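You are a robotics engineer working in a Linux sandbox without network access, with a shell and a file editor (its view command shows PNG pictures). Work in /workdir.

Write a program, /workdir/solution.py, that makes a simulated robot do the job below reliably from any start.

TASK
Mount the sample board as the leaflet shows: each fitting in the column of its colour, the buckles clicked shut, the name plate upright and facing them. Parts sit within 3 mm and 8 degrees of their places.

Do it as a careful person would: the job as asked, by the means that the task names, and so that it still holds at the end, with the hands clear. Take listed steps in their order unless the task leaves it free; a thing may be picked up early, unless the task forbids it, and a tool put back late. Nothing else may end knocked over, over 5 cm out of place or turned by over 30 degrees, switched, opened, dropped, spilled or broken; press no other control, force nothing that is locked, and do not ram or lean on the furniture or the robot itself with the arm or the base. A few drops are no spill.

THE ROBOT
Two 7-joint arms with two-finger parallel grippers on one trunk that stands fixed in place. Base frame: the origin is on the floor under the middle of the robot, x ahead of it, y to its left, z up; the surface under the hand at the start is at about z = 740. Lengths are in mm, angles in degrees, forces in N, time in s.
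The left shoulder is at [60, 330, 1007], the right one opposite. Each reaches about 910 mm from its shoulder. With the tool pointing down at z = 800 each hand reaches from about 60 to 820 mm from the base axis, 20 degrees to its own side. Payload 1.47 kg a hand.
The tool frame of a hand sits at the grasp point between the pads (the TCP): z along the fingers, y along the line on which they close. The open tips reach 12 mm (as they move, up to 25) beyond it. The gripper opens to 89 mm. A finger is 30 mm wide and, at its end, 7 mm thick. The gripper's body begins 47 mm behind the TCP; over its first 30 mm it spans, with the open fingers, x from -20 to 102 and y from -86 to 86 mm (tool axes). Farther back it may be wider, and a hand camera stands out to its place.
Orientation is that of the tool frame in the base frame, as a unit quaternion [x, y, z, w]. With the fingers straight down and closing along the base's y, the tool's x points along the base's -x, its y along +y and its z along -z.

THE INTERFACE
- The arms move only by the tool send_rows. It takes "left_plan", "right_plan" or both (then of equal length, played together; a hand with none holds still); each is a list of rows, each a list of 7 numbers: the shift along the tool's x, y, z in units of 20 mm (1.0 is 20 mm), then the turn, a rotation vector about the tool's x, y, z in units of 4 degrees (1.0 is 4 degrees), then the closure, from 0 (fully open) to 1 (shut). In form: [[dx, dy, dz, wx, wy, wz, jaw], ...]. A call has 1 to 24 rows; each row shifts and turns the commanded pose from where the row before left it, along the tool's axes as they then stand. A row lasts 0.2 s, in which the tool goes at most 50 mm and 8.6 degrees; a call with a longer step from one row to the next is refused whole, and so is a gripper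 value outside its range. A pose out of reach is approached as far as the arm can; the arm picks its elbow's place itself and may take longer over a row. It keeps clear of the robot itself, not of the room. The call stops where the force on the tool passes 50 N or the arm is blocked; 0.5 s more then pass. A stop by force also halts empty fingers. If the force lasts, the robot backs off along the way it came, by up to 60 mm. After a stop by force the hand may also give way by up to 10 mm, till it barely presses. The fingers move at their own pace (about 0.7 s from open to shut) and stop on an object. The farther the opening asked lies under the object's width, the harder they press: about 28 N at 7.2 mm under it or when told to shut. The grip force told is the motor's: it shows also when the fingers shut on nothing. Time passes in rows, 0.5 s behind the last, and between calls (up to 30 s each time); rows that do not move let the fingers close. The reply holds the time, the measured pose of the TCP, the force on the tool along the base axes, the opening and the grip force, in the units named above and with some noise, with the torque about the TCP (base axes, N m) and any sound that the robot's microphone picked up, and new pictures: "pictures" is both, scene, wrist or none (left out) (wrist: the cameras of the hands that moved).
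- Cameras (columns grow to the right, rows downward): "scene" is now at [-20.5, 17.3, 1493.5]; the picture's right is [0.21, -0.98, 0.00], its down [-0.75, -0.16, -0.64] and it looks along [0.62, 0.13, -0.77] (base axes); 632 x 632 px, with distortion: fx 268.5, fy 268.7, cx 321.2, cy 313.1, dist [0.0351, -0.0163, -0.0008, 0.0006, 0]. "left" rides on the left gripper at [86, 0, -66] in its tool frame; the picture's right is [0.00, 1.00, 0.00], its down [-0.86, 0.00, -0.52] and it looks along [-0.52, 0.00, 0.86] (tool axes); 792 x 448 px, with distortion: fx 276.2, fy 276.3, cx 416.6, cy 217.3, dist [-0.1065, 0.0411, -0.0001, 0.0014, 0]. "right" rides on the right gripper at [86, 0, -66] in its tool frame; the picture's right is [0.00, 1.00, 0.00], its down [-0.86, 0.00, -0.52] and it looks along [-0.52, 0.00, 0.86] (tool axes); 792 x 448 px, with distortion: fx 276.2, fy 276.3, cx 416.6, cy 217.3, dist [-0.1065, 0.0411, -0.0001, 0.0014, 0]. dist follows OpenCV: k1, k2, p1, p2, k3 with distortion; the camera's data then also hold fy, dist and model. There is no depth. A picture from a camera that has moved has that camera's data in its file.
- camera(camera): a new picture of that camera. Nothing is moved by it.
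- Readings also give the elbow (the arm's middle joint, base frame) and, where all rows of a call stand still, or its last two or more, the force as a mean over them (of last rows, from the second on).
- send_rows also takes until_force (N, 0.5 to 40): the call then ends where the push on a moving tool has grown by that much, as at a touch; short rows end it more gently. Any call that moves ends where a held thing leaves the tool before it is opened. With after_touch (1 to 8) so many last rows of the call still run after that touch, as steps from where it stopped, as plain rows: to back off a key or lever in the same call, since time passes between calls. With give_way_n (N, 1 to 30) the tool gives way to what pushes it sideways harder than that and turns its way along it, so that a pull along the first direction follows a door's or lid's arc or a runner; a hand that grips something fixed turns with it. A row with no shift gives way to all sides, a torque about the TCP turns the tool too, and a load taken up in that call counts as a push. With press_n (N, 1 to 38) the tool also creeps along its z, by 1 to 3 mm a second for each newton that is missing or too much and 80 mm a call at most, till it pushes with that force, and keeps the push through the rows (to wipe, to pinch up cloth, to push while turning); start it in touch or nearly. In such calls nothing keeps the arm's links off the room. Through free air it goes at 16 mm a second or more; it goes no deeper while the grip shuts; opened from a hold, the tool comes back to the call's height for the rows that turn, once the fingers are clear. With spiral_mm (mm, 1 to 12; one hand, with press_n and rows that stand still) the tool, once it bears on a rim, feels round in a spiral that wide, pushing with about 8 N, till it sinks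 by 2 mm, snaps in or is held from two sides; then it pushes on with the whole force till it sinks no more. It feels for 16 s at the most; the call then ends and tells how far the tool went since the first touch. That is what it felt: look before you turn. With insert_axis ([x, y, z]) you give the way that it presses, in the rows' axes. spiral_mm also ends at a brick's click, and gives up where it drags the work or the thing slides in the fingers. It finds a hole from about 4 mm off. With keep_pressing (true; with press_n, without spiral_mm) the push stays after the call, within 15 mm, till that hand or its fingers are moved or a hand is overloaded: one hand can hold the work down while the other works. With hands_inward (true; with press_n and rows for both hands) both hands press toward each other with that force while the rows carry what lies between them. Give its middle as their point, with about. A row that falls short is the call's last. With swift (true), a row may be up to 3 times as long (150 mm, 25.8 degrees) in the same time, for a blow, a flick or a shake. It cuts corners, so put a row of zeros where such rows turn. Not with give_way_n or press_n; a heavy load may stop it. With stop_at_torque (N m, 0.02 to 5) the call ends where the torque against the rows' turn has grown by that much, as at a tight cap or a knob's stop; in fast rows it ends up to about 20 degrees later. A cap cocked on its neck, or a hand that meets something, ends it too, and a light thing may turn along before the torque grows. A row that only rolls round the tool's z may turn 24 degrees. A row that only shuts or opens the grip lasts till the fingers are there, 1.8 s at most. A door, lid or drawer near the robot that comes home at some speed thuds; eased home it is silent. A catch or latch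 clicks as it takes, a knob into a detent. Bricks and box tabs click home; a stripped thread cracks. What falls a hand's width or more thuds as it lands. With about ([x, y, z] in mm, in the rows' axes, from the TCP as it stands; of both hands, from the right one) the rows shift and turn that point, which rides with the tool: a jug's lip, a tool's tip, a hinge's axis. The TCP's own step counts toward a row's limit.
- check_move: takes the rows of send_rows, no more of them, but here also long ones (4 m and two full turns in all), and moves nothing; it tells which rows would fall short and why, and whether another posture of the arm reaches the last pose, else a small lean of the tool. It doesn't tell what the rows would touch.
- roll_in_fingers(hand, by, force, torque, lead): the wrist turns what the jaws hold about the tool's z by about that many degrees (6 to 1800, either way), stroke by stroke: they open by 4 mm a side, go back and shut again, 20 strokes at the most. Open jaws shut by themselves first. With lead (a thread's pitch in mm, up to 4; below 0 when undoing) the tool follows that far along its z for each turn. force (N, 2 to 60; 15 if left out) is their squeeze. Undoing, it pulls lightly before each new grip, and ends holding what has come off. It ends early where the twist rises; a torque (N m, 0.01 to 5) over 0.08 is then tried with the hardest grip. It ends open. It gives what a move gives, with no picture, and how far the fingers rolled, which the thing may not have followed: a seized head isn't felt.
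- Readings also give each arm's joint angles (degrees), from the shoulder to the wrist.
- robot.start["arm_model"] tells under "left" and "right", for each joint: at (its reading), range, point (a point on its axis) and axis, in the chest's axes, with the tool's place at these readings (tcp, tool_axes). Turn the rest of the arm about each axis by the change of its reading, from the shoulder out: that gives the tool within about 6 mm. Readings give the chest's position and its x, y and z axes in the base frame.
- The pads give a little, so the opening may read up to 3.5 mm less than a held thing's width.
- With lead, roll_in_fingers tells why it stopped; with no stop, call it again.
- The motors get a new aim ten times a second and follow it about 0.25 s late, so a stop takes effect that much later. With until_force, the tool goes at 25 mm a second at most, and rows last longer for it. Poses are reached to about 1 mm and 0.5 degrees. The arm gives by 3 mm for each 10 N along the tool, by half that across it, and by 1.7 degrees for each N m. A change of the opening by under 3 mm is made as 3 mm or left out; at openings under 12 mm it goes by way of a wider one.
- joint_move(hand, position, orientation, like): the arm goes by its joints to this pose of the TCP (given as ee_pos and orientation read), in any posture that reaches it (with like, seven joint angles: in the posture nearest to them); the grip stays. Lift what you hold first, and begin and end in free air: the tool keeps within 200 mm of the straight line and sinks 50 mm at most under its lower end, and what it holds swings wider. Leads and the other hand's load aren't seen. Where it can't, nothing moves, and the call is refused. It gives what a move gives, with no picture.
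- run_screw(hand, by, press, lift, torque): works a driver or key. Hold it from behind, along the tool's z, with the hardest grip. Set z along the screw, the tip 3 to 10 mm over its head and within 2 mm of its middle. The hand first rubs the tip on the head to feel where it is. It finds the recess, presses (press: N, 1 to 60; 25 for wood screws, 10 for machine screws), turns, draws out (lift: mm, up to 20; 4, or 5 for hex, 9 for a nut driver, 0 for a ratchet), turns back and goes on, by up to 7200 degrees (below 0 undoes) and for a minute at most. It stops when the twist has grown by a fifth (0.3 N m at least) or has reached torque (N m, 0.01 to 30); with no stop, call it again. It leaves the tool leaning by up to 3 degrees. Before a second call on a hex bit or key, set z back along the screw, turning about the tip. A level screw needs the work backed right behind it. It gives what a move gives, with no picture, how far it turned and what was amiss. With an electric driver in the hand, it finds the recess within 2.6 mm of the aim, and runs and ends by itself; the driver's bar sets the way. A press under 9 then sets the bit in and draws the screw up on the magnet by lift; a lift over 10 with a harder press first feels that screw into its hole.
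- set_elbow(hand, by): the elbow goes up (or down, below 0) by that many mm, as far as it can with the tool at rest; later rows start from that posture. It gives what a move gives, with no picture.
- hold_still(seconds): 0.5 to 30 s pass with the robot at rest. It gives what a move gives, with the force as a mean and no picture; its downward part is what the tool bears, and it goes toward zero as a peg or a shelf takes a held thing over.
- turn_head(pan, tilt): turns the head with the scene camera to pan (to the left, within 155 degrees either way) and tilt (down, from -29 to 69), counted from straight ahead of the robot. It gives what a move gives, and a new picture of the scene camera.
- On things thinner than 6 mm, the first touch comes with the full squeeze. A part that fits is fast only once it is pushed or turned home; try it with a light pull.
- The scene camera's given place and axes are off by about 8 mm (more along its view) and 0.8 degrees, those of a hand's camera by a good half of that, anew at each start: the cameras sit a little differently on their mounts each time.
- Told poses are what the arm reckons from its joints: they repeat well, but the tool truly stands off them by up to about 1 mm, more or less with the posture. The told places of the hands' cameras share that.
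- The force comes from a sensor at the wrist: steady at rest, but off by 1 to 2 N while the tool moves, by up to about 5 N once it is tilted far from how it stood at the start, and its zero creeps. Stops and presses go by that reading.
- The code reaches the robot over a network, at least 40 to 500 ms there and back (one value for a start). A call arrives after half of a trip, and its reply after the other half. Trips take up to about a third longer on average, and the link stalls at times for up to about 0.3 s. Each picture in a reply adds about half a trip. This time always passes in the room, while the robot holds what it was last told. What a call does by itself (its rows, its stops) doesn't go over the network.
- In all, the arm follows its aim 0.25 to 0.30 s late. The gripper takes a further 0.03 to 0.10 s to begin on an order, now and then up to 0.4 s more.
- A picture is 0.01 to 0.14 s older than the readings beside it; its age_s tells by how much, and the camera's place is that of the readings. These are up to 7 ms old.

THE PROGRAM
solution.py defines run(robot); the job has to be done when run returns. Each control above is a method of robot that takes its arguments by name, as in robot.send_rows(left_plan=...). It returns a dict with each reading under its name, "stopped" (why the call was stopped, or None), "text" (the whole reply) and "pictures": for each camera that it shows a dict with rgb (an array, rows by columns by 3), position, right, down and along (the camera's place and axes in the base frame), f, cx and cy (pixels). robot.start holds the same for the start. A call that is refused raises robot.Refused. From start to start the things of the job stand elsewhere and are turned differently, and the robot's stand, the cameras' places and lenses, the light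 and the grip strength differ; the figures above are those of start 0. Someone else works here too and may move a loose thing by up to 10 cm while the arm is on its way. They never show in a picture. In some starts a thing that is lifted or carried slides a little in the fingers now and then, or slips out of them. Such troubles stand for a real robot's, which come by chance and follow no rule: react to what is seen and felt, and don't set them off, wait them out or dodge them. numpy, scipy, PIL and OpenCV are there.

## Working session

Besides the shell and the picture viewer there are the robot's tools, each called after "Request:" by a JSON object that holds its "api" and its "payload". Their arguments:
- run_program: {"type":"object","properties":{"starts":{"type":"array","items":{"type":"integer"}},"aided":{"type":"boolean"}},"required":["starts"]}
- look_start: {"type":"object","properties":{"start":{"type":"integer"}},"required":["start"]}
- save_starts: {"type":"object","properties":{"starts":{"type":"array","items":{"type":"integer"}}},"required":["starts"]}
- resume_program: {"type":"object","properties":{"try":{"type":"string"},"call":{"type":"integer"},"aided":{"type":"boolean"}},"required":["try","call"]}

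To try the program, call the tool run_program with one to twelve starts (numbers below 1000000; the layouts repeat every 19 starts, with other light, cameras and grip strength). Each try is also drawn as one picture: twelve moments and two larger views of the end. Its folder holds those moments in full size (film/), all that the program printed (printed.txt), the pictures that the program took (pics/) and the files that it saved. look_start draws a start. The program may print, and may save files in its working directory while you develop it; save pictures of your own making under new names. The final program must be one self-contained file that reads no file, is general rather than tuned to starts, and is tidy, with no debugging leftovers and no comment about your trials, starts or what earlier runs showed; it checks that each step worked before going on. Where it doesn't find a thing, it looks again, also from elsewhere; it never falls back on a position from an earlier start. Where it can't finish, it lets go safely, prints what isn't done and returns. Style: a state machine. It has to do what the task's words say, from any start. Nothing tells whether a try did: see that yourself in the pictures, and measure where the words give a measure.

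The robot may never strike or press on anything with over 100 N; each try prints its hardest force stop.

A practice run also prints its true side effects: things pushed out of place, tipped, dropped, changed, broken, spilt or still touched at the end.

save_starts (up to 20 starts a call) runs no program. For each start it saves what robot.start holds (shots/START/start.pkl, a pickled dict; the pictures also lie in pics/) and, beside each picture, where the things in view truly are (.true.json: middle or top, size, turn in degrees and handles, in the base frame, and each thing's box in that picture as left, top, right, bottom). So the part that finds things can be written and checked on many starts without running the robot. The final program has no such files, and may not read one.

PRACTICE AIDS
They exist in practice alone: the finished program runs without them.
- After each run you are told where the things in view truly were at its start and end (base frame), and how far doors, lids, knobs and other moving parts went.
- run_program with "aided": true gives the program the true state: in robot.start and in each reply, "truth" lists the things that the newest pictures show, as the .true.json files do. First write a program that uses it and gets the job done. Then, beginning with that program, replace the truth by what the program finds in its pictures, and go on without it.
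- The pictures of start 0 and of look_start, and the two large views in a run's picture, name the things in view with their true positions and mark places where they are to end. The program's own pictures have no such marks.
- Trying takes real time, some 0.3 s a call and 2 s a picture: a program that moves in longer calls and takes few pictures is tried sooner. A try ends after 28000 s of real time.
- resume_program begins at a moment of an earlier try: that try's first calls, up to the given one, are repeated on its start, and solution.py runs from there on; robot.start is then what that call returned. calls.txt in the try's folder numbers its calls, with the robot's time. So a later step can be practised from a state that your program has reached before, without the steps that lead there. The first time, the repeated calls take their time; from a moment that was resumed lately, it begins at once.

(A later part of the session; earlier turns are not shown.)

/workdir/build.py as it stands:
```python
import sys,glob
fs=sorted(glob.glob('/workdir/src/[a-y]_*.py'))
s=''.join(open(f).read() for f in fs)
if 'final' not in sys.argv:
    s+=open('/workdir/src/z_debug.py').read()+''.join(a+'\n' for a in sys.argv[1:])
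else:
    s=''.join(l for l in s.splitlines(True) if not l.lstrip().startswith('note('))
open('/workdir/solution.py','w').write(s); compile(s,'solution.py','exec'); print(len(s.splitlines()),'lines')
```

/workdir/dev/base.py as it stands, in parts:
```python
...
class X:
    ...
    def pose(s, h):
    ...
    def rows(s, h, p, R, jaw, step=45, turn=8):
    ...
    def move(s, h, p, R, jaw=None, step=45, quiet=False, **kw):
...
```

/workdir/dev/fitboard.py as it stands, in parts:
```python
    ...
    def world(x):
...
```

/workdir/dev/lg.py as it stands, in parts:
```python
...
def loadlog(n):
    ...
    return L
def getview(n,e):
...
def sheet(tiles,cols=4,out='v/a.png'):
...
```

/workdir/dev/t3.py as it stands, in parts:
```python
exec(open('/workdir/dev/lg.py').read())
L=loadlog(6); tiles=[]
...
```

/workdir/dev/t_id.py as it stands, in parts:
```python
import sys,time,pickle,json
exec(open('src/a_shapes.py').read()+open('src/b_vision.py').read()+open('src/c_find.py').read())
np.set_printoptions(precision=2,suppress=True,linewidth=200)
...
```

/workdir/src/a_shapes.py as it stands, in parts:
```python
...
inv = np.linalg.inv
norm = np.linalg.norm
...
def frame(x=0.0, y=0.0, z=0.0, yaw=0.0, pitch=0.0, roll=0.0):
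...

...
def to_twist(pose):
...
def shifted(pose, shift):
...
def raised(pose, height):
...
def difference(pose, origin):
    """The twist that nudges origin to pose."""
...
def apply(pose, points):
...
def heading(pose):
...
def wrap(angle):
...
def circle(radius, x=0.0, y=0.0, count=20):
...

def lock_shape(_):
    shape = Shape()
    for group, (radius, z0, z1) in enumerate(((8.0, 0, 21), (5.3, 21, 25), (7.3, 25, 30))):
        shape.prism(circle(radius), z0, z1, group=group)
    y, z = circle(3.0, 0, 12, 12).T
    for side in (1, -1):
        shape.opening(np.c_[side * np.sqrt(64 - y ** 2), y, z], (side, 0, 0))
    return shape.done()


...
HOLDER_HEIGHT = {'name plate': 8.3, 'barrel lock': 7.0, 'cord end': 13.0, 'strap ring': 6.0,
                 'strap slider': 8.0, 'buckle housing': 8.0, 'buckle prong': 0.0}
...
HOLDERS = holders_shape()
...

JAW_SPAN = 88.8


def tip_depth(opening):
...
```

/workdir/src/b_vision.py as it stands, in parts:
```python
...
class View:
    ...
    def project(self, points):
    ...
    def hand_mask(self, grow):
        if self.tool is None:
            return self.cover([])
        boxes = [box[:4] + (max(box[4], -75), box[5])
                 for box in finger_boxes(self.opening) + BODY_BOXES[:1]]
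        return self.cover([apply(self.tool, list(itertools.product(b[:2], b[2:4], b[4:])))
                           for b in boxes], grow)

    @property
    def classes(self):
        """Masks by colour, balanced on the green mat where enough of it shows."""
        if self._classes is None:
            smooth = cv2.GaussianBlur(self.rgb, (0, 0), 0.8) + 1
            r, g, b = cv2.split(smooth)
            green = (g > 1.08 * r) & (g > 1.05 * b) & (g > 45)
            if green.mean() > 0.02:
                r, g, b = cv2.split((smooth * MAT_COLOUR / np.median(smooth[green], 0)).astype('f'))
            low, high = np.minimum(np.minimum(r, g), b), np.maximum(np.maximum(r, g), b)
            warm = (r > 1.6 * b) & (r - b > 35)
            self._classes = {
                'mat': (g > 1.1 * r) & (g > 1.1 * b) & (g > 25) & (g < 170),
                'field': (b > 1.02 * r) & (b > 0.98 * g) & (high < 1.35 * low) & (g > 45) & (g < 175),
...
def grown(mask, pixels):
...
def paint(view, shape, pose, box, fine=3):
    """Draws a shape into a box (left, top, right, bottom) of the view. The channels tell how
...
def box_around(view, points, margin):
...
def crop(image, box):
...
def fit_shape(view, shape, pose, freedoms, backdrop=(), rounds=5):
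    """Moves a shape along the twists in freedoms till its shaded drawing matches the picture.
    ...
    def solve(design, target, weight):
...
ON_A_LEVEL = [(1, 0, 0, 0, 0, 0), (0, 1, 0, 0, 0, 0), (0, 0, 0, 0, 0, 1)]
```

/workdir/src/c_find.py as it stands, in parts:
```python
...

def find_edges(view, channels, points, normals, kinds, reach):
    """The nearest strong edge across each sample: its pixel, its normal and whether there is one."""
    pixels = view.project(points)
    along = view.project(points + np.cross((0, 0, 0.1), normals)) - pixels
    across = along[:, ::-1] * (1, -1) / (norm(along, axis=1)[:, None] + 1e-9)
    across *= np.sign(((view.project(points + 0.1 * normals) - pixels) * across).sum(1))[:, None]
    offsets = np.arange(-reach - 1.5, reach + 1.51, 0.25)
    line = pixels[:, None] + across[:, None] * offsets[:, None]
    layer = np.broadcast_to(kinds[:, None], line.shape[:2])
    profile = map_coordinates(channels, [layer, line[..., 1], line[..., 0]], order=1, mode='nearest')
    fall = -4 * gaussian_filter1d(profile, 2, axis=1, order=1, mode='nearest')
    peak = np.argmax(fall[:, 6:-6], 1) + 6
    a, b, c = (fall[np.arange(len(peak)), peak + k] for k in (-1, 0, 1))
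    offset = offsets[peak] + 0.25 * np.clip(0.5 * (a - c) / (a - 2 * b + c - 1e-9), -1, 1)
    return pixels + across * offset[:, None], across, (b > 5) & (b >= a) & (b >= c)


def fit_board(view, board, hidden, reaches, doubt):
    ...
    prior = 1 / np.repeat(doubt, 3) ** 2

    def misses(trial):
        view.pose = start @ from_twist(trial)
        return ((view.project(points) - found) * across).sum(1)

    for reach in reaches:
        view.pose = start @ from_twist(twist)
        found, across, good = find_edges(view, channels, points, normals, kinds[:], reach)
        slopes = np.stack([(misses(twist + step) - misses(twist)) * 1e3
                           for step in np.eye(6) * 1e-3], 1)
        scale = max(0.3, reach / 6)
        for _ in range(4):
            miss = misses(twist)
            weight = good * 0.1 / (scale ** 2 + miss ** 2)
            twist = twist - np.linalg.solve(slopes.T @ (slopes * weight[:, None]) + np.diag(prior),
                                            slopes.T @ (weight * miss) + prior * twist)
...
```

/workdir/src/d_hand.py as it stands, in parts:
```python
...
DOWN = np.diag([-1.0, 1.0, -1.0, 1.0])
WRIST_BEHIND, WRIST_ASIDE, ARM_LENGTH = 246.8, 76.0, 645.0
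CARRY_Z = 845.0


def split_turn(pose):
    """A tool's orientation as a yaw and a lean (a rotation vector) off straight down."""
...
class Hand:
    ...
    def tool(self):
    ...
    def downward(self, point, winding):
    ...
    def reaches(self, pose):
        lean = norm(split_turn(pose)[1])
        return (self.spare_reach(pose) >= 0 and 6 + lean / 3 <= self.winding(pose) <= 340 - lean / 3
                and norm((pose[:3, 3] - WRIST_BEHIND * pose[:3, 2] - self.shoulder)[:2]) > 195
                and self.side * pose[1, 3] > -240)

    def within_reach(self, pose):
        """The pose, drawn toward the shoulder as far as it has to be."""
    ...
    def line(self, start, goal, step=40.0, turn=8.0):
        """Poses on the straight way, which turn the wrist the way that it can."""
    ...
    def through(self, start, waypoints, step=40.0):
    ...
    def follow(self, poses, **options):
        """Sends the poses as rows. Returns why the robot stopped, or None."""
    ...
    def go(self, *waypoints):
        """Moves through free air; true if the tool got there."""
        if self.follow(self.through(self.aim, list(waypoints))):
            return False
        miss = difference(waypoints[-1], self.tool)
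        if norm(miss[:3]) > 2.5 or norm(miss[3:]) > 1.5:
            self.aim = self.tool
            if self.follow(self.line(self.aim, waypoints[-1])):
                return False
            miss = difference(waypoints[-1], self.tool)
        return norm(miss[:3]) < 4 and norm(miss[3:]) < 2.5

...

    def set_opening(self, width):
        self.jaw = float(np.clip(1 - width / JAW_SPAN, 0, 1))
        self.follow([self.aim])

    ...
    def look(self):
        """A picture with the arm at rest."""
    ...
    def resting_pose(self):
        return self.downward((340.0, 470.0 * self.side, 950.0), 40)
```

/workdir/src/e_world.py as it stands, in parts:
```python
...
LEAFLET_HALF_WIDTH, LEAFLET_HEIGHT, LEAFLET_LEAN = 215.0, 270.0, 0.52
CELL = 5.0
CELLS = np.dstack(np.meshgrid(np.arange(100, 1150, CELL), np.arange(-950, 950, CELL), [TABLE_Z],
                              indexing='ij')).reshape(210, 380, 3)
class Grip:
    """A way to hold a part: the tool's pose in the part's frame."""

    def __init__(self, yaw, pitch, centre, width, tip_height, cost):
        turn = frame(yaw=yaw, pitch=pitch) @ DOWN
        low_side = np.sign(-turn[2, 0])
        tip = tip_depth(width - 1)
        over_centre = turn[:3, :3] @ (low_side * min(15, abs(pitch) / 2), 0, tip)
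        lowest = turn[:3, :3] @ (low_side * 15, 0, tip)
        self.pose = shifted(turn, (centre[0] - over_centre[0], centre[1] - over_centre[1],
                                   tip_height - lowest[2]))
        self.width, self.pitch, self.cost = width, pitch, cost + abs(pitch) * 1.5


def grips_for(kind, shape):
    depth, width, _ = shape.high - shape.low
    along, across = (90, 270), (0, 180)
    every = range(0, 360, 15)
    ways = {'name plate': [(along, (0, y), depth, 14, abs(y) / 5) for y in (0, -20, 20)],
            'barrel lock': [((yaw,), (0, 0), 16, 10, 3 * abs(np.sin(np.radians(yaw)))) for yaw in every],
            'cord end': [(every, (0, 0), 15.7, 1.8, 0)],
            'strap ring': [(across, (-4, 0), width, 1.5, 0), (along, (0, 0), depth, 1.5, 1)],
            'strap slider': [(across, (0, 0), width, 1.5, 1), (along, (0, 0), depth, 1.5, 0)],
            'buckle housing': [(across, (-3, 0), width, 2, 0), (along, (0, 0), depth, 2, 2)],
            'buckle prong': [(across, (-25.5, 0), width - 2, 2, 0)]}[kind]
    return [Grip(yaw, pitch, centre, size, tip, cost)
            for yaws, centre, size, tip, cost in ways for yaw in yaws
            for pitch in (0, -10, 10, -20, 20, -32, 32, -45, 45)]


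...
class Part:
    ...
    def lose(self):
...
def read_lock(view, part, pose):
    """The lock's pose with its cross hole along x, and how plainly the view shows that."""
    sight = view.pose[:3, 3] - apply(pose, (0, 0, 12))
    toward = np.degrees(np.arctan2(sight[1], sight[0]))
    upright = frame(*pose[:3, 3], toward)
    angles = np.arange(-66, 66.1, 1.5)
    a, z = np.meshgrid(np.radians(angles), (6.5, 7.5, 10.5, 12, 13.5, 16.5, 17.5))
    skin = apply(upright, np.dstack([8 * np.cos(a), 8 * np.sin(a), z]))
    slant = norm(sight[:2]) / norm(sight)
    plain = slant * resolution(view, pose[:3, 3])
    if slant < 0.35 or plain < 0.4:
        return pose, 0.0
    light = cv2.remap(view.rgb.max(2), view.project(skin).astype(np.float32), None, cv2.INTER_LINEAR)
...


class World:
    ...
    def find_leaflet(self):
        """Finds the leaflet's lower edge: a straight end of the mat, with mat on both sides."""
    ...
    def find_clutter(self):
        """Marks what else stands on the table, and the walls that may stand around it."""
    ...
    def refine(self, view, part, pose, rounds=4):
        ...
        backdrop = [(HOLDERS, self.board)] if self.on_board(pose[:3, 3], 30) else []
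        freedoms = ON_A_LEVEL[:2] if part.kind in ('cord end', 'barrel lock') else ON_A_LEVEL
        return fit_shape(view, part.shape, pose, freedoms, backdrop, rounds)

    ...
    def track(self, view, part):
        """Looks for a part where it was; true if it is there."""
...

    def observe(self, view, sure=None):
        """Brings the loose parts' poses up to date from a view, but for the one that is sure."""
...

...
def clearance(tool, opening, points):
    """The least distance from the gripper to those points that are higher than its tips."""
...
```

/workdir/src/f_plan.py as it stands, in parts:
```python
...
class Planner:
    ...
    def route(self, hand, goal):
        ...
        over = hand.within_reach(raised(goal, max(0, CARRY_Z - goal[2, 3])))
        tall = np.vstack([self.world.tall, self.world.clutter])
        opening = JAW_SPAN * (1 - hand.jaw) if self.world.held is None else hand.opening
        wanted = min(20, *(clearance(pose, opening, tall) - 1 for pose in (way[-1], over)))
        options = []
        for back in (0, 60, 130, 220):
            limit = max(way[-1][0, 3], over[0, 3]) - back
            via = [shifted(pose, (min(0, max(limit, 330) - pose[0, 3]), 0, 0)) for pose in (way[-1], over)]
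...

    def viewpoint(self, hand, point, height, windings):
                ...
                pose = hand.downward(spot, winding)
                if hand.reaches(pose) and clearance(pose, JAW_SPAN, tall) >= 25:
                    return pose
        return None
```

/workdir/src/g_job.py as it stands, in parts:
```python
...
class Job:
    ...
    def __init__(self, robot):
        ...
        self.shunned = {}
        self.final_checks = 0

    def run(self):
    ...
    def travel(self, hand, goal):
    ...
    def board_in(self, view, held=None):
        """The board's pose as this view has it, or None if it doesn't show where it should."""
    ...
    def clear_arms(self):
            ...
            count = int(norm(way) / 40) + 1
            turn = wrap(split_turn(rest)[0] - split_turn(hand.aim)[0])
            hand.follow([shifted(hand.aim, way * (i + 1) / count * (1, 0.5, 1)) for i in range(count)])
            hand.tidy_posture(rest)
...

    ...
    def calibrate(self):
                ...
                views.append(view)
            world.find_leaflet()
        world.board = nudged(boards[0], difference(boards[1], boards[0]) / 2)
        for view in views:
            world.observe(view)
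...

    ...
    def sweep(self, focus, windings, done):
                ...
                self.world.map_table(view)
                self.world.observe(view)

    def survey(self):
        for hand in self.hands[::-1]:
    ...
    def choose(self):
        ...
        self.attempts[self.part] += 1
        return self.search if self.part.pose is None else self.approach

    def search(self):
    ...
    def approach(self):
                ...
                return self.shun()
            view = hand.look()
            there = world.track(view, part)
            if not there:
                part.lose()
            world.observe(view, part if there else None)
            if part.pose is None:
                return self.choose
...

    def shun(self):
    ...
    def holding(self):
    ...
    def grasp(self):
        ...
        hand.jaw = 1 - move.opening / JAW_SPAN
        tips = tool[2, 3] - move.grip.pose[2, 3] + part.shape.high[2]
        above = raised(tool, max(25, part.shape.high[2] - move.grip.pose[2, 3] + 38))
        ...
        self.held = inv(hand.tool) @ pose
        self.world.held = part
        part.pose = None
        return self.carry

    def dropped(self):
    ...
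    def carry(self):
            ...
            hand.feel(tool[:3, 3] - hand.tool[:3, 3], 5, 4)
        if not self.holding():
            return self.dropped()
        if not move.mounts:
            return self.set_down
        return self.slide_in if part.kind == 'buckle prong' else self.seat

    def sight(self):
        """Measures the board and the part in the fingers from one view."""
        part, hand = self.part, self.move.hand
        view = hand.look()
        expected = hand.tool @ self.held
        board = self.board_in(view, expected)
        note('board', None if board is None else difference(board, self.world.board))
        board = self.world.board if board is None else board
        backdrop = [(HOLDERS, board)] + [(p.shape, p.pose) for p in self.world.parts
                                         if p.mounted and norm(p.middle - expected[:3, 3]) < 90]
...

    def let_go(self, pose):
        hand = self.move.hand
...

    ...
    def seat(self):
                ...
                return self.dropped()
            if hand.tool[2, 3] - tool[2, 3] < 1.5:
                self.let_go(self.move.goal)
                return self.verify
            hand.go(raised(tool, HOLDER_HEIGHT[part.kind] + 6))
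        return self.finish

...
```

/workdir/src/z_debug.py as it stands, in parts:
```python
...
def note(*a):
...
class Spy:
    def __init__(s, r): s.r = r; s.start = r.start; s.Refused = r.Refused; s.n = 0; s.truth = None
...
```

View /workdir/v/a.png

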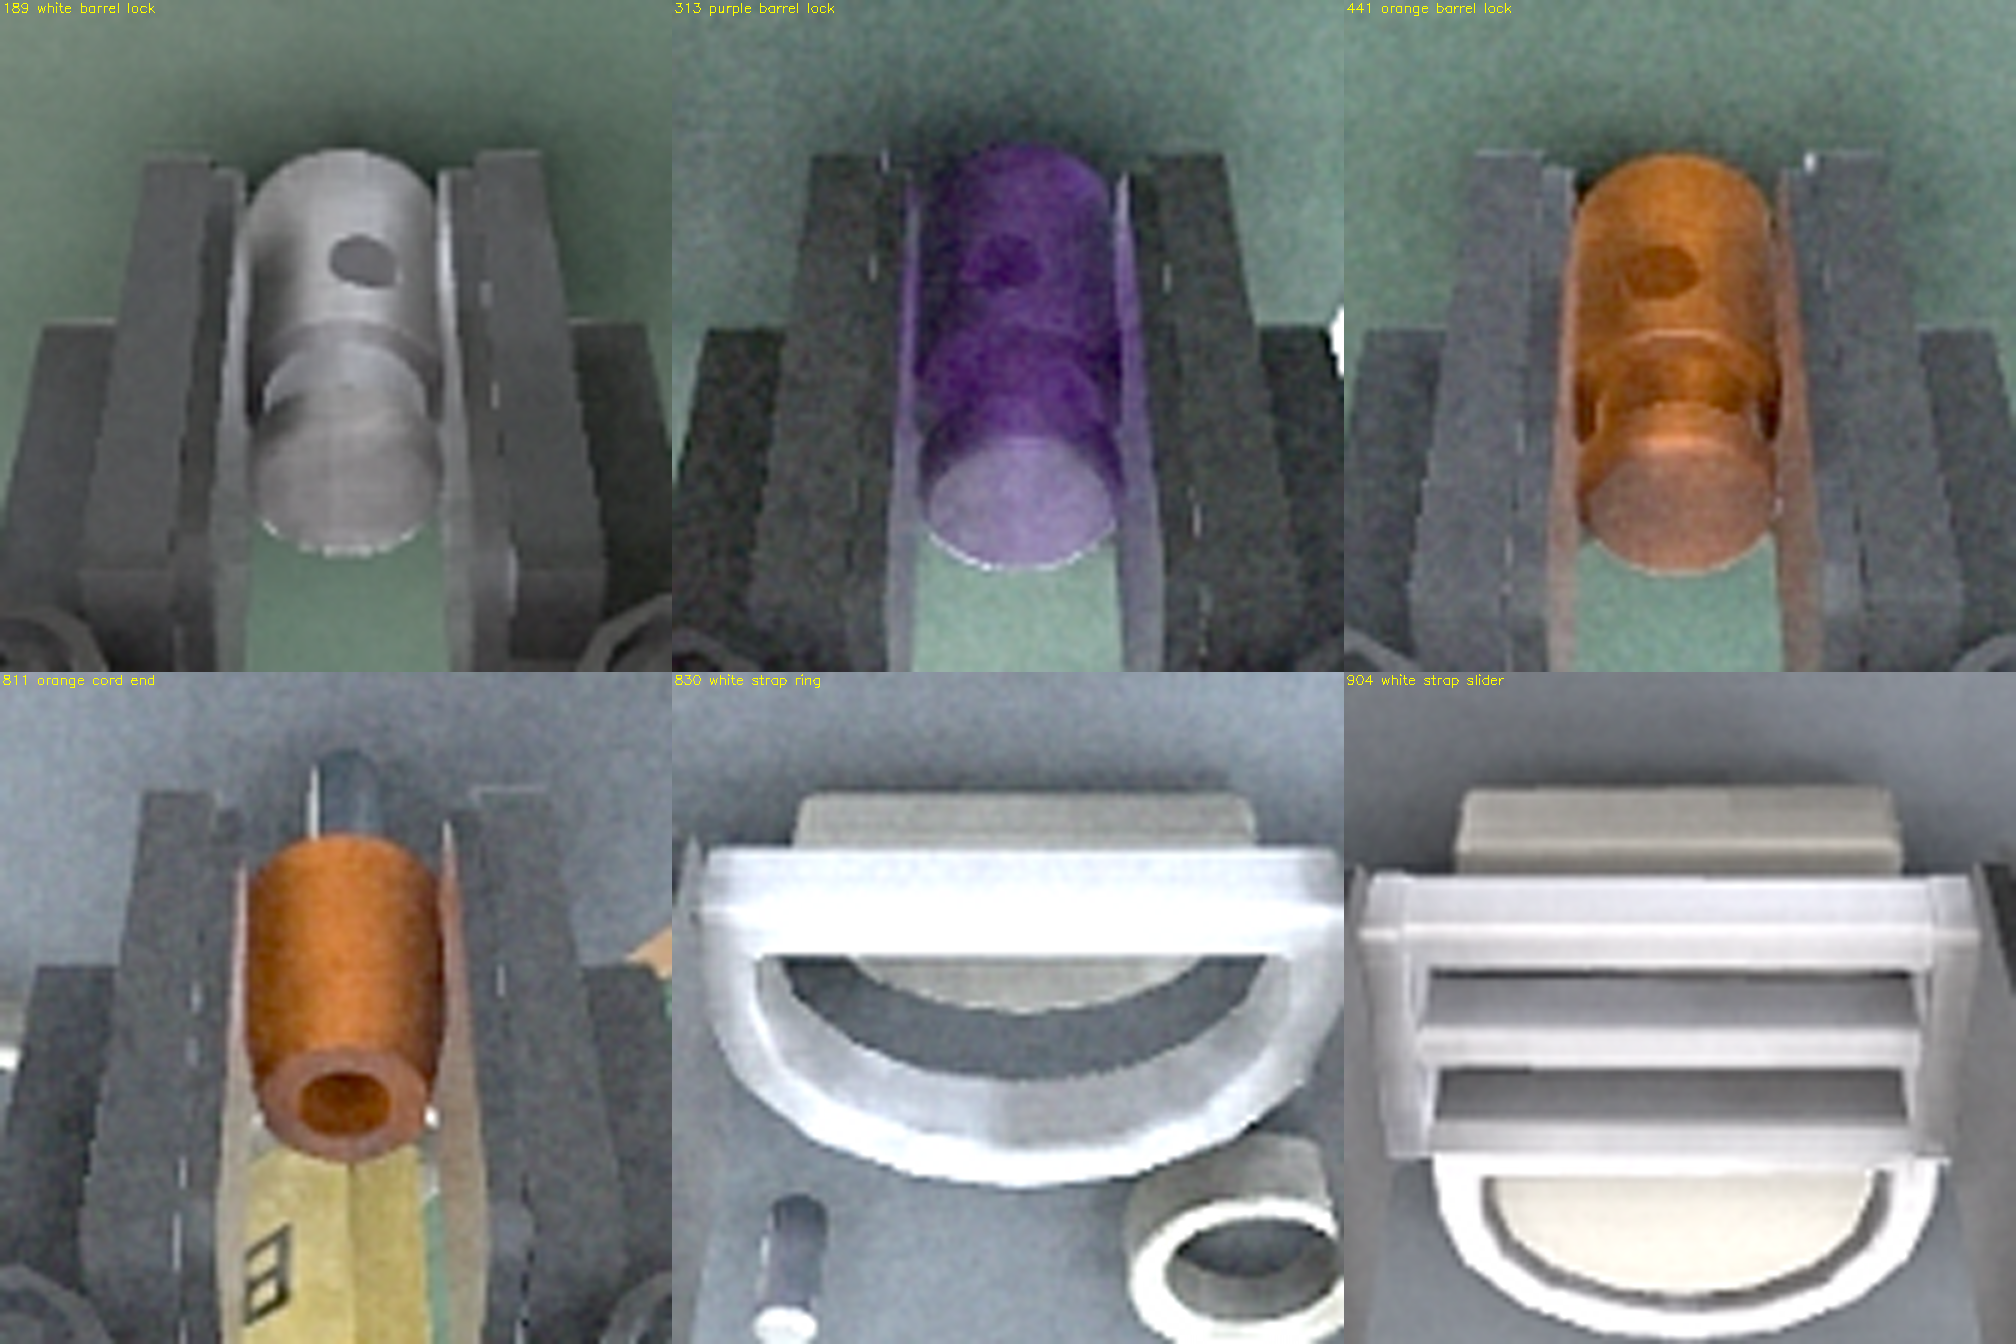

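```bash
cd /workdir && cat > dev/t4.py <<'EOF'
exec(open('/workdir/dev/lg.py').read())
L=loadlog(6); tiles=[]
es=[e for e in L['views'] if e['part'] and 'lock' in e['part'] and e['state'] in('approach','grasp')]
for e in es[:10]+es[24:34]+es[52:62]:
    v=getview(6,e); p=PART[e['part']]
    P=e['parts'][e['part']][0]
    P,sc=fit_shape(v,p.shape,P,ON_A_LEVEL[:2]) if e['state']=='approach' else (P,0)
    sight=v.pose[:3,3]-P[:3,3]; toward=np.degrees(np.arctan2(sight[1],sight[0]))
    a,z=np.meshgrid(np.radians(np.arange(-90,90,0.9)),np.arange(25,-2,-0.125))
    sk=apply(frame(*P[:3,3],toward),np.dstack([8*np.cos(a),8*np.sin(a),z]))
    im=cv2.remap(v.rgb,v.project(sk).astype(np.float32),None,cv2.INTER_CUBIC)
    im=np.ascontiguousarray(np.clip(im/np.percentile(im[60:180,50:150],95)*220,0,255).astype(np.uint8))
    for zz in (0,5,10,15,20): im[int((25-zz)*8),:6]=(0,255,0)
    im[:6,100]=(0,255,0)
    cv2.putText(im,f"{e['call']} {e['state'][:3]} {toward:.0f}",(2,12),0,0.45,(255,255,0),1)
    tiles.append(im)
sheet(tiles,10)
print([ (t['name'],t.get('turn'),t) for t in es[0]['truth'] if 'lock' in t['name']] if isinstance(es[0]['truth'],list) else es[0]['truth'])
EOF
python dev/t4.py | cut -c1-900
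```

```text
[('orange barrel lock', None, {'name': 'orange barrel lock', 'centre': [507.0, -223.0, 755.0], 'size': [16.0, 16.0, 30.0], 'yaw': -119.0, 'tilt': 0, 'foot_top_z': [740.0, 770.0]}), ('purple barrel lock', None, {'name': 'purple barrel lock', 'centre': [416.0, 3.0, 755.0], 'size': [16.0, 16.0, 30.0], 'yaw': -158.0, 'tilt': 0, 'foot_top_z': [740.0, 770.0]}), ('white barrel lock', None, {'name': 'white barrel lock', 'centre': [762.0, -338.0, 755.0], 'size': [16.0, 16.0, 30.0], 'yaw': 156.0, 'tilt': 0, 'foot_top_z': [740.0, 770.0]})]
```

View /workdir/v/a.png

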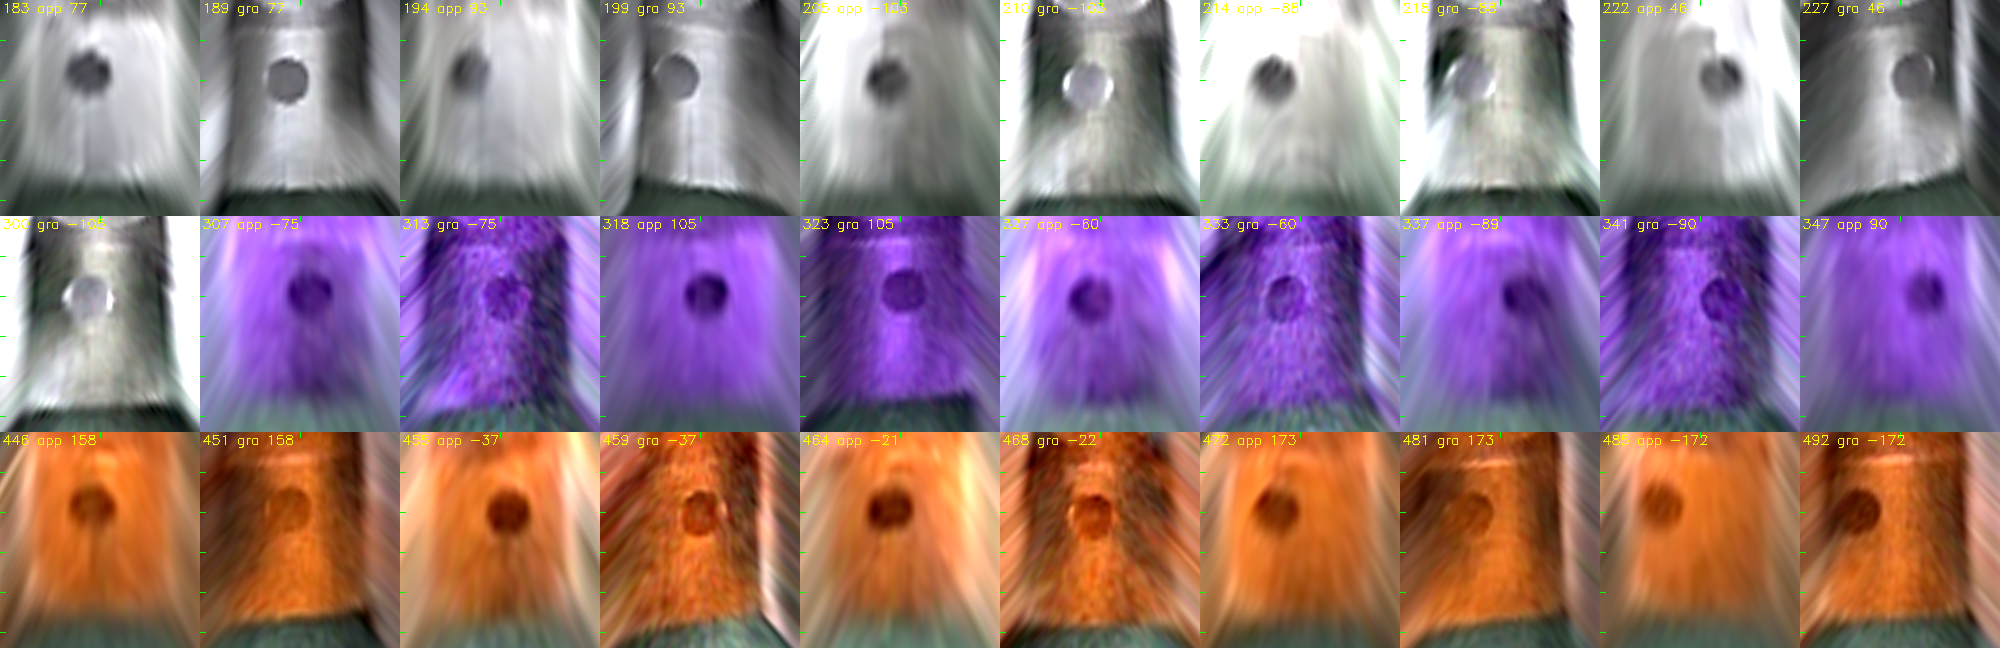

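```bash
cd /workdir && python - <<'EOF'
import pickle,json,glob,numpy as np
s=pickle.load(open('shots/0/start.pkl','rb'))
print(s['arm_model']['left']['range'])
print({k:(v if not isinstance(v,dict) else '...') for k,v in s.items() if k not in('pictures','arm_model','text')}.keys())
for n in range(19):
    T={}
    for f in glob.glob(f'shots/{n}/pics/*.true.json'):
        d=json.load(open(f)); d=d if isinstance(d,list) else d.get('things',d)
        for t in d: T[t['name']]=t
    P=np.array([t['centre'] for k,t in T.items() if any(w in k for w in('lock','cord end','ring','slider','buckle','plate'))])
    print(n,len(P),'y',P[:,1].min(),P[:,1].max(),'x',P[:,0].min(),P[:,0].max(),[ (k,t['centre']) for k,t in T.items() if not any(w in k for w in('lock','cord end','ring','slider','buckle','plate'))])
EOF
```

```text
[[-175.0, 175.0], [-116.0, 118.0], [-175.0, 175.0], [-3.0, 181.0], [-175.0, 175.0], [-95.0, 178.0], [-175.0, 175.0]]
dict_keys(['stopped', 'time_s', 'left_ee_pos', 'left_orientation', 'left_contact_force', 'left_moment', 'left_width', 'left_grip_force', 'left_joint angles', 'left_elbow', 'right_ee_pos', 'right_orientation', 'right_contact_force', 'right_moment', 'right_width', 'right_grip_force', 'right_joint angles', 'right_elbow', 'chest position', 'chest axes', 'head pan, tilt'])
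0 16 y -338.0 551.0 x 416.0 762.0 []
1 16 y -542.0 325.0 x 369.0 702.0 []
2 16 y -399.0 598.0 x 421.0 820.0 []
3 16 y -487.0 510.0 x 360.0 788.0 []
4 16 y -550.0 358.0 x 363.0 726.0 []
5 16 y -517.0 331.0 x 302.0 713.0 []
6 16 y -250.0 600.0 x 255.0 655.0 []
7 16 y -364.0 528.0 x 349.0 692.0 []
8 16 y -361.0 508.0 x 259.0 644.0 []
9 16 y -478.0 527.0 x 305.0 603.0 []
10 16 y -436.0 512.0 x 349.0 816.0 []
11 16 y -294.0 549.0 x 304.0 638.0 []
12 16 y -420.0 551.0 x 295.0 632.0 []
13 16 y -593.0 350.0 x 465.0 788.0 []
14 16 y -414.0 487.0 x 296.0 657.0 []
15 16 y -497.0 416.0 x 423.0 832.0 []
16 16 y -472.0 498.0 x 268.0 581.0 []
17 16 y -415.0 535.0 x 358.0 767.0 []
18 16 y -361.0 471.0 x 367.0 786.0 []
```

```bash
cd /workdir && cat > dev/t5.py <<'EOF'
exec(open('/workdir/dev/lg.py').read())
def match_in_hand(view, shape, pose, box, backdrop):
    valid = ~crop(view.hand_mask(5), box)
    def edges(image):
        image = cv2.GaussianBlur(image, (0, 0), 0.9)
        return np.stack([cv2.Sobel(image, cv2.CV_32F, 1 - k, k)[valid] for k in (0, 1)]).reshape(2 * valid.sum(), -1)
    image = edges(np.log(crop(view.rgb, box) + 25))
    behind = np.dstack([paint(view, *thing, box, 2)[..., :3] for thing in backdrop]+[np.zeros(valid.shape,'f')])
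    def score(at):
        layers = paint(view, shape, at, box, 2)[..., :3]
        solid = layers.sum(2)
        design = edges(cv2.GaussianBlur(np.dstack([layers, behind * (1 - solid[..., None])]), (0, 0), 0.6))
        pull = design.T @ image
        ex = (np.linalg.solve(design.T @ design + 1e-2 * np.eye(design.shape[1]), pull) * pull).sum()
        near = np.tile(grown(solid > 0.5, 3)[valid], 2)
        return ex, (image[near] ** 2).sum()
    return score
L=loadlog(6); V=L['views']; rows=[]
for i,e in enumerate(V):
    if e['state']=='grasp':
        v=getview(6,e); p=PART[e['part']]; P=e['parts'][e['part']][0]
        H=inv(v.tool)@P; c=apply(H,p.shape.middle*(1,1,0)*0); H=shifted(H,(0,-c[1],0)) if 'plate' not in p.name or 1 else H
        P=v.tool@H
        box=box_around(v,apply(P,p.shape.points),16)
        sc=match_in_hand(v,p.shape,P,box,[(HOLDERS,e['board'])])
        t0=time.time(); ds=np.arange(-6,6.1,0.25); s=np.array([sc(shifted(P,v.tool[:3,0]*d)) for d in ds]); k=np.argmax(s[:,0])
        far=s[np.abs(ds-ds[k])>2,0].max()
        rows.append((p.name,ds[k],s[k,0]/s[k,1],far/s[k,0]))
for n in dict.fromkeys(r[0] for r in rows):
    R=np.array([r[1:] for r in rows if r[0]==n]); print(n,'dx',R[:,0],'\n    score',R[:,1],'\n    far',R[:,2])
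print(time.time()-t0)
EOF
python dev/t5.py
```

```text
name plate dx [ 0.5   0.25  0.5   0.5   0.    0.25  0.   -0.75  0.    0.  ] 
    score [0.43 0.1  0.08 0.04 0.08 0.74 0.49 0.71 0.42 0.46] 
    far [0.77 0.37 0.56 0.74 0.53 0.83 0.85 0.88 0.59 0.95]
white barrel lock dx [-1.   -1.25  0.   -0.75 -1.25 -1.   -0.75 -1.25 -0.75 -1.25 -0.5  -0.75] 
    score [0.27 0.28 0.14 0.2  0.3  0.2  0.17 0.27 0.28 0.19 0.17 0.16] 
    far [0.36 0.35 0.39 0.29 0.19 0.36 0.44 0.29 0.37 0.2  0.2  0.26]
purple barrel lock dx [ 2.25  1.5  -1.75 -2.   -1.25  2.75 -1.25  1.25 -2.5   2.75 -2.5  -3.  ] 
    score [0.11 0.18 0.08 0.09 0.21 0.13 0.19 0.14 0.27 0.12 0.27 0.24] 
    far [0.83 0.95 0.91 0.99 0.68 0.59 0.88 0.37 0.84 0.85 0.61 0.61]
orange barrel lock dx [-2.   -1.75 -0.75 -0.25 -1.   -2.25 -0.75 -1.    0.25 -1.   -0.75 -0.25] 
    score [0.18 0.17 0.16 0.13 0.2  0.22 0.15 0.23 0.13 0.2  0.17 0.16] 
    far [0.99 0.89 0.7  0.68 0.68 0.86 0.68 0.52 0.57 0.57 0.57 0.43]
white cord end dx [ 0.25 -0.75  0.25  0.   -0.25  0.    0.5   0.    0.  ] 
    score [0.57 0.59 0.45 0.45 0.53 0.68 0.71 0.7  0.67] 
    far [0.33 0.23 0.26 0.24 0.2  0.19 0.17 0.25 0.21]
purple cord end dx [-0.5   0.    0.25  0.25 -0.25  0.25 -0.5   0.    0.    0.  ] 
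    score [0.49 0.68 0.57 0.64 0.58 0.55 0.51 0.68 0.7  0.67] 
    far [0.37 0.34 0.25 0.24 0.23 0.29 0.31 0.29 0.26 0.28]
orange cord end dx [-0.25  0.25  0.25  0.    0.5   0.5 ] 
    score [0.56 0.75 0.61 0.55 0.7  0.65] 
    far [0.38 0.33 0.26 0.37 0.28 0.34]
white strap ring dx [0.75] 
    score [0.53] 
    far [0.67]
purple strap ring dx [0.25] 
    score [0.65] 
    far [0.41]
orange strap ring dx [0.5] 
    score [0.54] 
    far [0.53]
white strap slider dx [1.5 0.5] 
    score [0.54 0.76] 
    far [0.81 0.6 ]
0.06814122200012207
```

```bash
cd /workdir && python - <<'EOF'
import re
def sub(f,a,b,n=1):
    s=open(f).read(); assert a in s,(f,a); open(f,'w').write(s.replace(a,b) if n==0 else s.replace(a,b,n))
A,B,C,D,E,F,G=[f'src/{n}.py' for n in('a_shapes','b_vision','c_find','d_hand','e_world','f_plan','g_job')]
sub(A,"y, z = circle(3.0, 0, 12, 12).T","y, z = circle(2.6, 0, LOCK_HOLE_Z, 12).T")
sub(A,"def lock_shape(_):","LOCK_HOLE_Z = 15.2\n\n\ndef lock_shape(_):")
sub(A,"JAW_SPAN = 88.8\n","JAW_SPAN = 88.8\nCAMERA_AT = (86.0, 0.0, -66.0)\n")
sub(C,"kinds[:], reach","kinds, reach")
sub(D,"CARRY_Z = 845.0\n","CARRY_Z = 845.0\nRESTING_PLACE = np.array([310.0, 400.0, 950.0])\n")
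sub(D,"                and self.side * pose[1, 3] > -240)","                and self.side * pose[1, 3] > -240\n                and norm(pose[:2, 3] - RESTING_PLACE[:2] * (1, -self.side)) > 230)")
sub(D,"return self.downward((340.0, 470.0 * self.side, 950.0), 40)","return self.downward(RESTING_PLACE * (1, self.side, 1), 20)")
sub(D,'''        if self.follow(self.through(self.aim, list(waypoints))):
            return False
''','''        poses = [self.aim] + self.through(self.aim, list(waypoints))
        if self.follow(poses[1:]):
            passed = np.argmin([norm(difference(pose, self.tool)) for pose in poses])
            self.follow(self.line(self.aim, poses[max(0, passed - 1)]))
            return False
''')
sub(D,'''    def set_opening(''','''    def feel_round(self, width, force):
        """Presses down and feels for a way in, in a spiral."""
        down = -self.tool[2, :3]
        self.follow([self.aim] * 2, press_n=force, spiral_mm=width, insert_axis=down.tolist())
        self.aim = self.tool

    def set_opening(''')
sub(E,"sight = view.pose[:3, 3] - apply(pose, (0, 0, 12))","sight = view.pose[:3, 3] - apply(pose, (0, 0, LOCK_HOLE_Z))")
sub(E,"(6.5, 7.5, 10.5, 12, 13.5, 16.5, 17.5))","LOCK_HOLE_Z + np.array([-6, -5, -1, 0, 1, 4, 4.5]))")
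sub(F,'''        tall = np.vstack([self.world.tall, self.world.clutter])
        for back in range(0, 200, 30):
            for winding in windings:
                spot = np.array([point[0] - back, point[1], height])
''','''        tall = np.vstack([self.world.tall, self.world.clutter])
        inward = apply(self.world.board, (-200, 0, 0))[:2] - point[:2]
        for back in range(0, 300, 30):
            for winding in windings:
                spot = np.array([*(point[:2] + back * inward / (norm(inward) + 1)), height])
''')
sub(F,"clearance(pose, JAW_SPAN, tall) >= 25:\n                    return pose\n        return None\n","""clearance(pose, JAW_SPAN, tall) >= 29:
                    return pose
        return None

    def side_view(self, part):
        \"\"\"The hand and the pose from which its camera faces a part's front or back most squarely.\"\"\"
        tall = np.vstack([self.world.tall, self.world.clutter])
        options = [(0.0, None, None)]
        for hand, turn in itertools.product(self.hands, range(0, 360, 30)):
            pose = frame(*part.pose[:2, 3], CARRY_Z + 15, heading(part.pose) + turn) @ frame(-30) @ DOWN
            pose = hand.within_reach(pose)
            if hand.reaches(pose) and clearance(pose, JAW_SPAN, tall) >= 15:
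                sight = apply(inv(part.pose) @ pose, CAMERA_AT)
                options.append((abs(sight[0]) / norm(sight[:2]) / norm(sight), hand, pose))
        return max(options, key=lambda option: option[0])[1:]
""")
sub(G,"            turn = wrap(split_turn(rest)[0] - split_turn(hand.aim)[0])\n","")
sub(G,"        self.final_checks = 0\n","")
sub(G,"            world.find_leaflet()\n        world.board","            world.find_leaflet()\n            world.find_clutter()\n        world.board")
sub(G,"                self.world.observe(view)\n","                self.world.observe(view)\n                self.world.find_clutter()\n")
sub(G,"        return self.search if self.part.pose is None else self.approach\n","""        if self.part.pose is None:
            return self.search
        return self.approach if self.part.front_known else self.find_front

    def find_front(self):
        \"\"\"Looks at the plate or a lock from the side, for its lettering or its cross hole.\"\"\"
        hand, pose = self.planner.side_view(self.part)
        if hand is not None and self.travel(hand, pose):
            self.world.revisit(hand.look(), self.part)
        if self.part.pose is None or not (self.part.front_known or self.attempts[self.part] > 2):
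            return self.choose
        return self.approach
""")
sub(G,'''            view = hand.look()
            there = world.track(view, part)
            if not there:
                part.lose()
            world.observe(view, part if there else None)
''','''            world.revisit(hand.look(), part)
''')
sub(E,'''    def observe(self''','''    def revisit(self, view, part):
        """Takes in a view that is aimed at one part."""
        there = self.track(view, part)
        if not there:
            part.lose()
        self.observe(view, part if there else None)

    def observe(self''')
sub(E,'''    @property
    def middle(self):''','''    @property
    def front_known(self):
        return self.facing > 0.2 or self.kind not in ('name plate', 'barrel lock')

    @property
    def middle(self):''')
s=open(G).read()
a=s.index("        tips = tool[2, 3] - move"); b=s.index("\n",a)+1; s=s[:a]+s[b:]
a=s.index("        view = hand.look()\n        pose, score = self.world.refine"); b=s.index("        self.world.held = part\n")
s=s[:a]+'''        if not self.holding():
            hand.set_opening(move.opening)
            hand.go(hand.within_reach(above))
            return self.shun()
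        self.held = move.grip.settled(inv(hand.tool) @ part.pose)
        note('grasped', hand.opening, move.grip.width, difference(hand.tool @ self.held, part.pose), difference(hand.tool, tool), hand.force)
        note('', hand.look() and '')
'''+s[b:]
a=s.index("    def sight(self):"); b=s.index("    def let_go(")
s=s[:a]+'''    def sight(self):
        """Measures the board from just above it."""
        hand = self.move.hand
        view = hand.look()
        board = self.board_in(view, hand.tool @ self.held)
        note('board', None if board is None else difference(board, self.world.board), hand.opening)
        return view, self.world.board if board is None else board

'''+s[b:]
a=s.index("            if not self.holding():\n                return self.dropped()\n            if hand.tool[2, 3] - tool"); 
s=s[:a]+'''            if self.holding() and hand.tool[2, 3] - tool[2, 3] > 2:
                hand.heard = ''
                hand.feel_round(4, 8)
                note('spiral', difference(hand.tool, tool), hand.force, hand.heard[:400])
'''+s[a:]
s=s.replace("if hand.tool[2, 3] - tool[2, 3] < 1.5:","if hand.tool[2, 3] - tool[2, 3] < 2:")
s=s.replace("            hand.go(raised(tool, HOLDER_HEIGHT[part.kind] + 6))\n        return self.finish","            hand.go(raised(tool, HOLDER_HEIGHT[part.kind] + 6))\n        return self.finish")
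open(G,'w').write(s)
sub(E,'''        self.width, self.pitch, self.cost = width, pitch, cost + abs(pitch) * 1.5
''','''        self.width, self.pitch, self.cost = width, pitch, cost + abs(pitch) * 1.5
        self.rolls = rolls

    def settled(self, held):
        """A part's pose in the tool frame once the pads have centred and squared it."""
        planned = inv(self.pose)
        if not self.rolls:
            turn = to_twist(inv(held) @ planned)[5]
            held = held @ frame(yaw=turn)
        return shifted(held, (0, planned[1, 3] - held[1, 3], 0))
''')
sub(E,"def __init__(self, yaw, pitch, centre, width, tip_height, cost):","def __init__(self, yaw, pitch, centre, width, tip_height, cost, rolls):")
sub(E,"Grip(yaw, pitch, centre, size, tip, cost)","Grip(yaw, pitch, centre, size, tip, cost, kind in ROUND)")
sub(E,"CELL = 5.0\n","ROUND = ('barrel lock', 'cord end')\nCELL = 5.0\n")
sub(E,"if part.kind in ('cord end', 'barrel lock') else","if part.kind in ROUND else")
EOF
cat >> src/z_debug.py <<'EOF'
def four_views(J):
    """dev: extra hover pictures from all round, for the model's bias"""
    p=J.part; h=J.move.hand
    if getattr(p,'fv',0) or p.pose is None: return
    p.fv=1; back=h.aim; st=J.state_name; J.state_name='four'
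    for w in (20,110,200,290):
        pose=h.downward((*p.pose[:2,3],CARRY_Z),w)
        if h.reaches(pose) and clearance(pose,JAW_SPAN,np.vstack([J.world.tall,J.world.clutter]))>15:
            h.go(pose); h.look()
    h.go(back); J.state_name=st
EOF
python build.py "STOP_AT=lambda J: J.state_name=='approach' and four_views(J)"
```

```text
1900 lines
```

Request:
{"api": "run_program", "payload": {"starts": [0], "aided": true}}

```text
start 0: the program ran to its end; ended at 1408 s after 663 calls; force stops 0; side effects: sb orange housing is still touched; picture: runs/007_start0/film.png
truly, at the start (base frame, mm): orange buckle housing middle [477.0, 431.0, 746.0], turned -107.0 degrees; orange strap slider middle [426.0, 332.0, 744.0], turned 161.0 degrees; orange strap ring middle [668.0, 524.0, 744.0], turned -119.0 degrees; orange barrel lock middle [507.0, -223.0, 755.0], turned -119.0 degrees; orange cord end middle [534.0, -317.0, 749.0], turned -10.0 degrees; purple buckle housing middle [579.0, -135.0, 746.0], turned -106.0 degrees; purple strap slider middle [737.0, 325.0, 744.0], turned 31.0 degrees; purple strap ring middle [595.0, 542.0, 744.0], turned 32.0 degrees; purple barrel lock middle [416.0, 3.0, 755.0], turned -158.0 degrees; purple cord end middle [553.0, -282.0, 749.0], turned 176.0 degrees; white buckle housing middle [528.0, 351.0, 746.0], turned -81.0 degrees; white strap slider middle [597.0, -217.0, 744.0], turned -152.0 degrees; white strap ring middle [463.0, 551.0, 744.0], turned -149.0 degrees; white barrel lock middle [762.0, -338.0, 755.0], turned 156.0 degrees; white cord end middle [596.0, 271.0, 749.0], turned -1.0 degrees; name plate middle [736.0, -223.0, 756.0], turned 167.0 degrees
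truly, at the end (base frame, mm): orange buckle housing middle [313.0, 403.0, 930.0], turned -55.0 degrees; orange strap slider middle [587.0, 164.0, 760.0], turned 90.0 degrees; orange strap ring middle [627.0, 164.0, 760.0], turned -90.0 degrees; orange barrel lock middle [673.0, 187.0, 771.0], turned -91.0 degrees; orange cord end middle [673.0, 143.0, 765.0], turned 27.0 degrees; purple buckle housing middle [536.0, 71.0, 762.0], turned -91.0 degrees; purple strap slider middle [588.0, 70.0, 760.0], turned -90.0 degrees; purple strap ring middle [629.0, 70.0, 760.0], turned -90.0 degrees; purple barrel lock middle [673.0, 92.0, 771.0], turned 94.0 degrees; purple cord end middle [674.0, 48.0, 765.0], turned -152.0 degrees; white buckle housing middle [537.0, -26.0, 762.0], turned -90.0 degrees; white strap slider middle [588.0, -26.0, 760.0], turned -90.0 degrees; white strap ring middle [630.0, -25.0, 760.0], turned -90.0 degrees; white barrel lock middle [674.0, -3.0, 771.0], turned -89.0 degrees; white cord end middle [674.0, -47.0, 765.0], turned 47.0 degrees; name plate middle [701.0, 70.0, 773.0], turned -90.0 degrees
.32 431.38 740.     0.     0.   -16.89]
    grasped 35.3 35.0 [ 0.16  0.53 -0.   -0.    0.    0.34] [ 0.05  0.55 -0.21  0.02  0.11  0.34] [0.6 0.3 1. ]
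     
[627-631] t=1312 cpu=0.0 grasp orange buckle housing left J=[-6, 14, -8, 138, 4, 28, 147]
[631-634] t=1324 cpu=0.0 carry orange buckle housing left J=[-9, 24, 29, 119, -18, 41, -148]
    board None 35.3
    aligned False [-0.26 -0.98 10.9  -0.1  -0.11  0.29]
    seated [-0.36 -0.88  8.9  -0.21 -0.11  0.29] [0.6 0.3 0.9] [-0.03, 0.07, 0.01]
    spiral [ 0.44 -0.98  8.8  -0.21 -0.34 -0.39] [-2.1 -0.8 11.1] time_s: 1352.0
left_ee_pos: [539.8, 163.5, 791.5]
left_orientation: [0.003, 1.0, -0.002, 0.002]
left_contact_force: [-2.1, -0.8, 11.1]
left_mean force: [0.03, 0.17, 8.79]
left_moment: [0.05, 0.05, 0.03]
left_width: 34.6
left_grip_force: 27.7
left_joint angles: [-9.2, 25.1, 29.2, 119.3, -18.7, 39.8, -148.2]
left_elbow: [227.9, 330.9, 1252.8]
right_ee_pos: [309.4, -398.2, 949.7]
right_orientation: [
    board None 34.6
    aligned True [ 0.04 -0.08 10.4   0.25  0.23 -0.28]
    seated [ 0.54 -0.18  9.1   0.13  0.12 -0.39] [0.6 0.2 1.2] [-0.01, 0.08, 0.01]
    spiral [ 2.64  0.02  8.8  -0.1  -0.34 -0.39] [-0.8 -0.5  9.3] time_s: 1379.5
left_ee_pos: [542.0, 164.5, 791.5]
left_orientation: [0.003, 1.0, -0.001, 0.002]
left_contact_force: [-0.8, -0.5, 9.3]
left_mean force: [0.38, 0.14, 8.67]
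left_moment: [0.01, 0.07, 0.0]
left_width: 34.6
left_grip_force: 27.4
left_joint angles: [-9.8, 25.5, 29.7, 118.9, -19.3, 40.0, -148.0]
left_elbow: [229.0, 333.0, 1252.1]
right_ee_pos: [309.4, -398.3, 949.7]
right_orientation: [0.
    board None 34.6
    aligned True [ 0.04  0.22 11.2   0.25 -0.23 -0.05]
    seated [ 1.14 -0.08  8.9   0.25 -0.23 -0.16] [0.6 0.4 1.3] [-0.04, 0.11, 0.02]
    spiral [ 0.24 -0.08  8.6   0.02 -0.69 -0.51] [-1.8 -0.1 10. ] time_s: 1402.6
left_ee_pos: [539.6, 164.4, 791.3]
left_orientation: [0.004, 1.0, 0.0, 0.005]
left_contact_force: [-1.8, -0.1, 10.0]
left_mean force: [0.32, 0.25, 8.56]
left_moment: [0.03, 0.1, 0.02]
left_width: 34.6
left_grip_force: 28.1
left_joint angles: [-10.2, 25.1, 30.2, 119.6, -19.9, 39.5, -147.3]
left_elbow: [228.3, 333.0, 1253.1]
right_ee_pos: [309.3, -398.3, 949.7]
right_orientation: [0.3
[634-662] t=1404 cpu=0.2 seat orange buckle housing left J=[-10, 25, 31, 119, -19, 41, -148]
Not mounted: orange buckle housing, white buckle prong, purple buckle prong, orange buckle prong
[662-663] t=1408 cpu=0.0 finish orange buckle housing left J=[-24, -43, 7, 155, 5, 68, -165]
```

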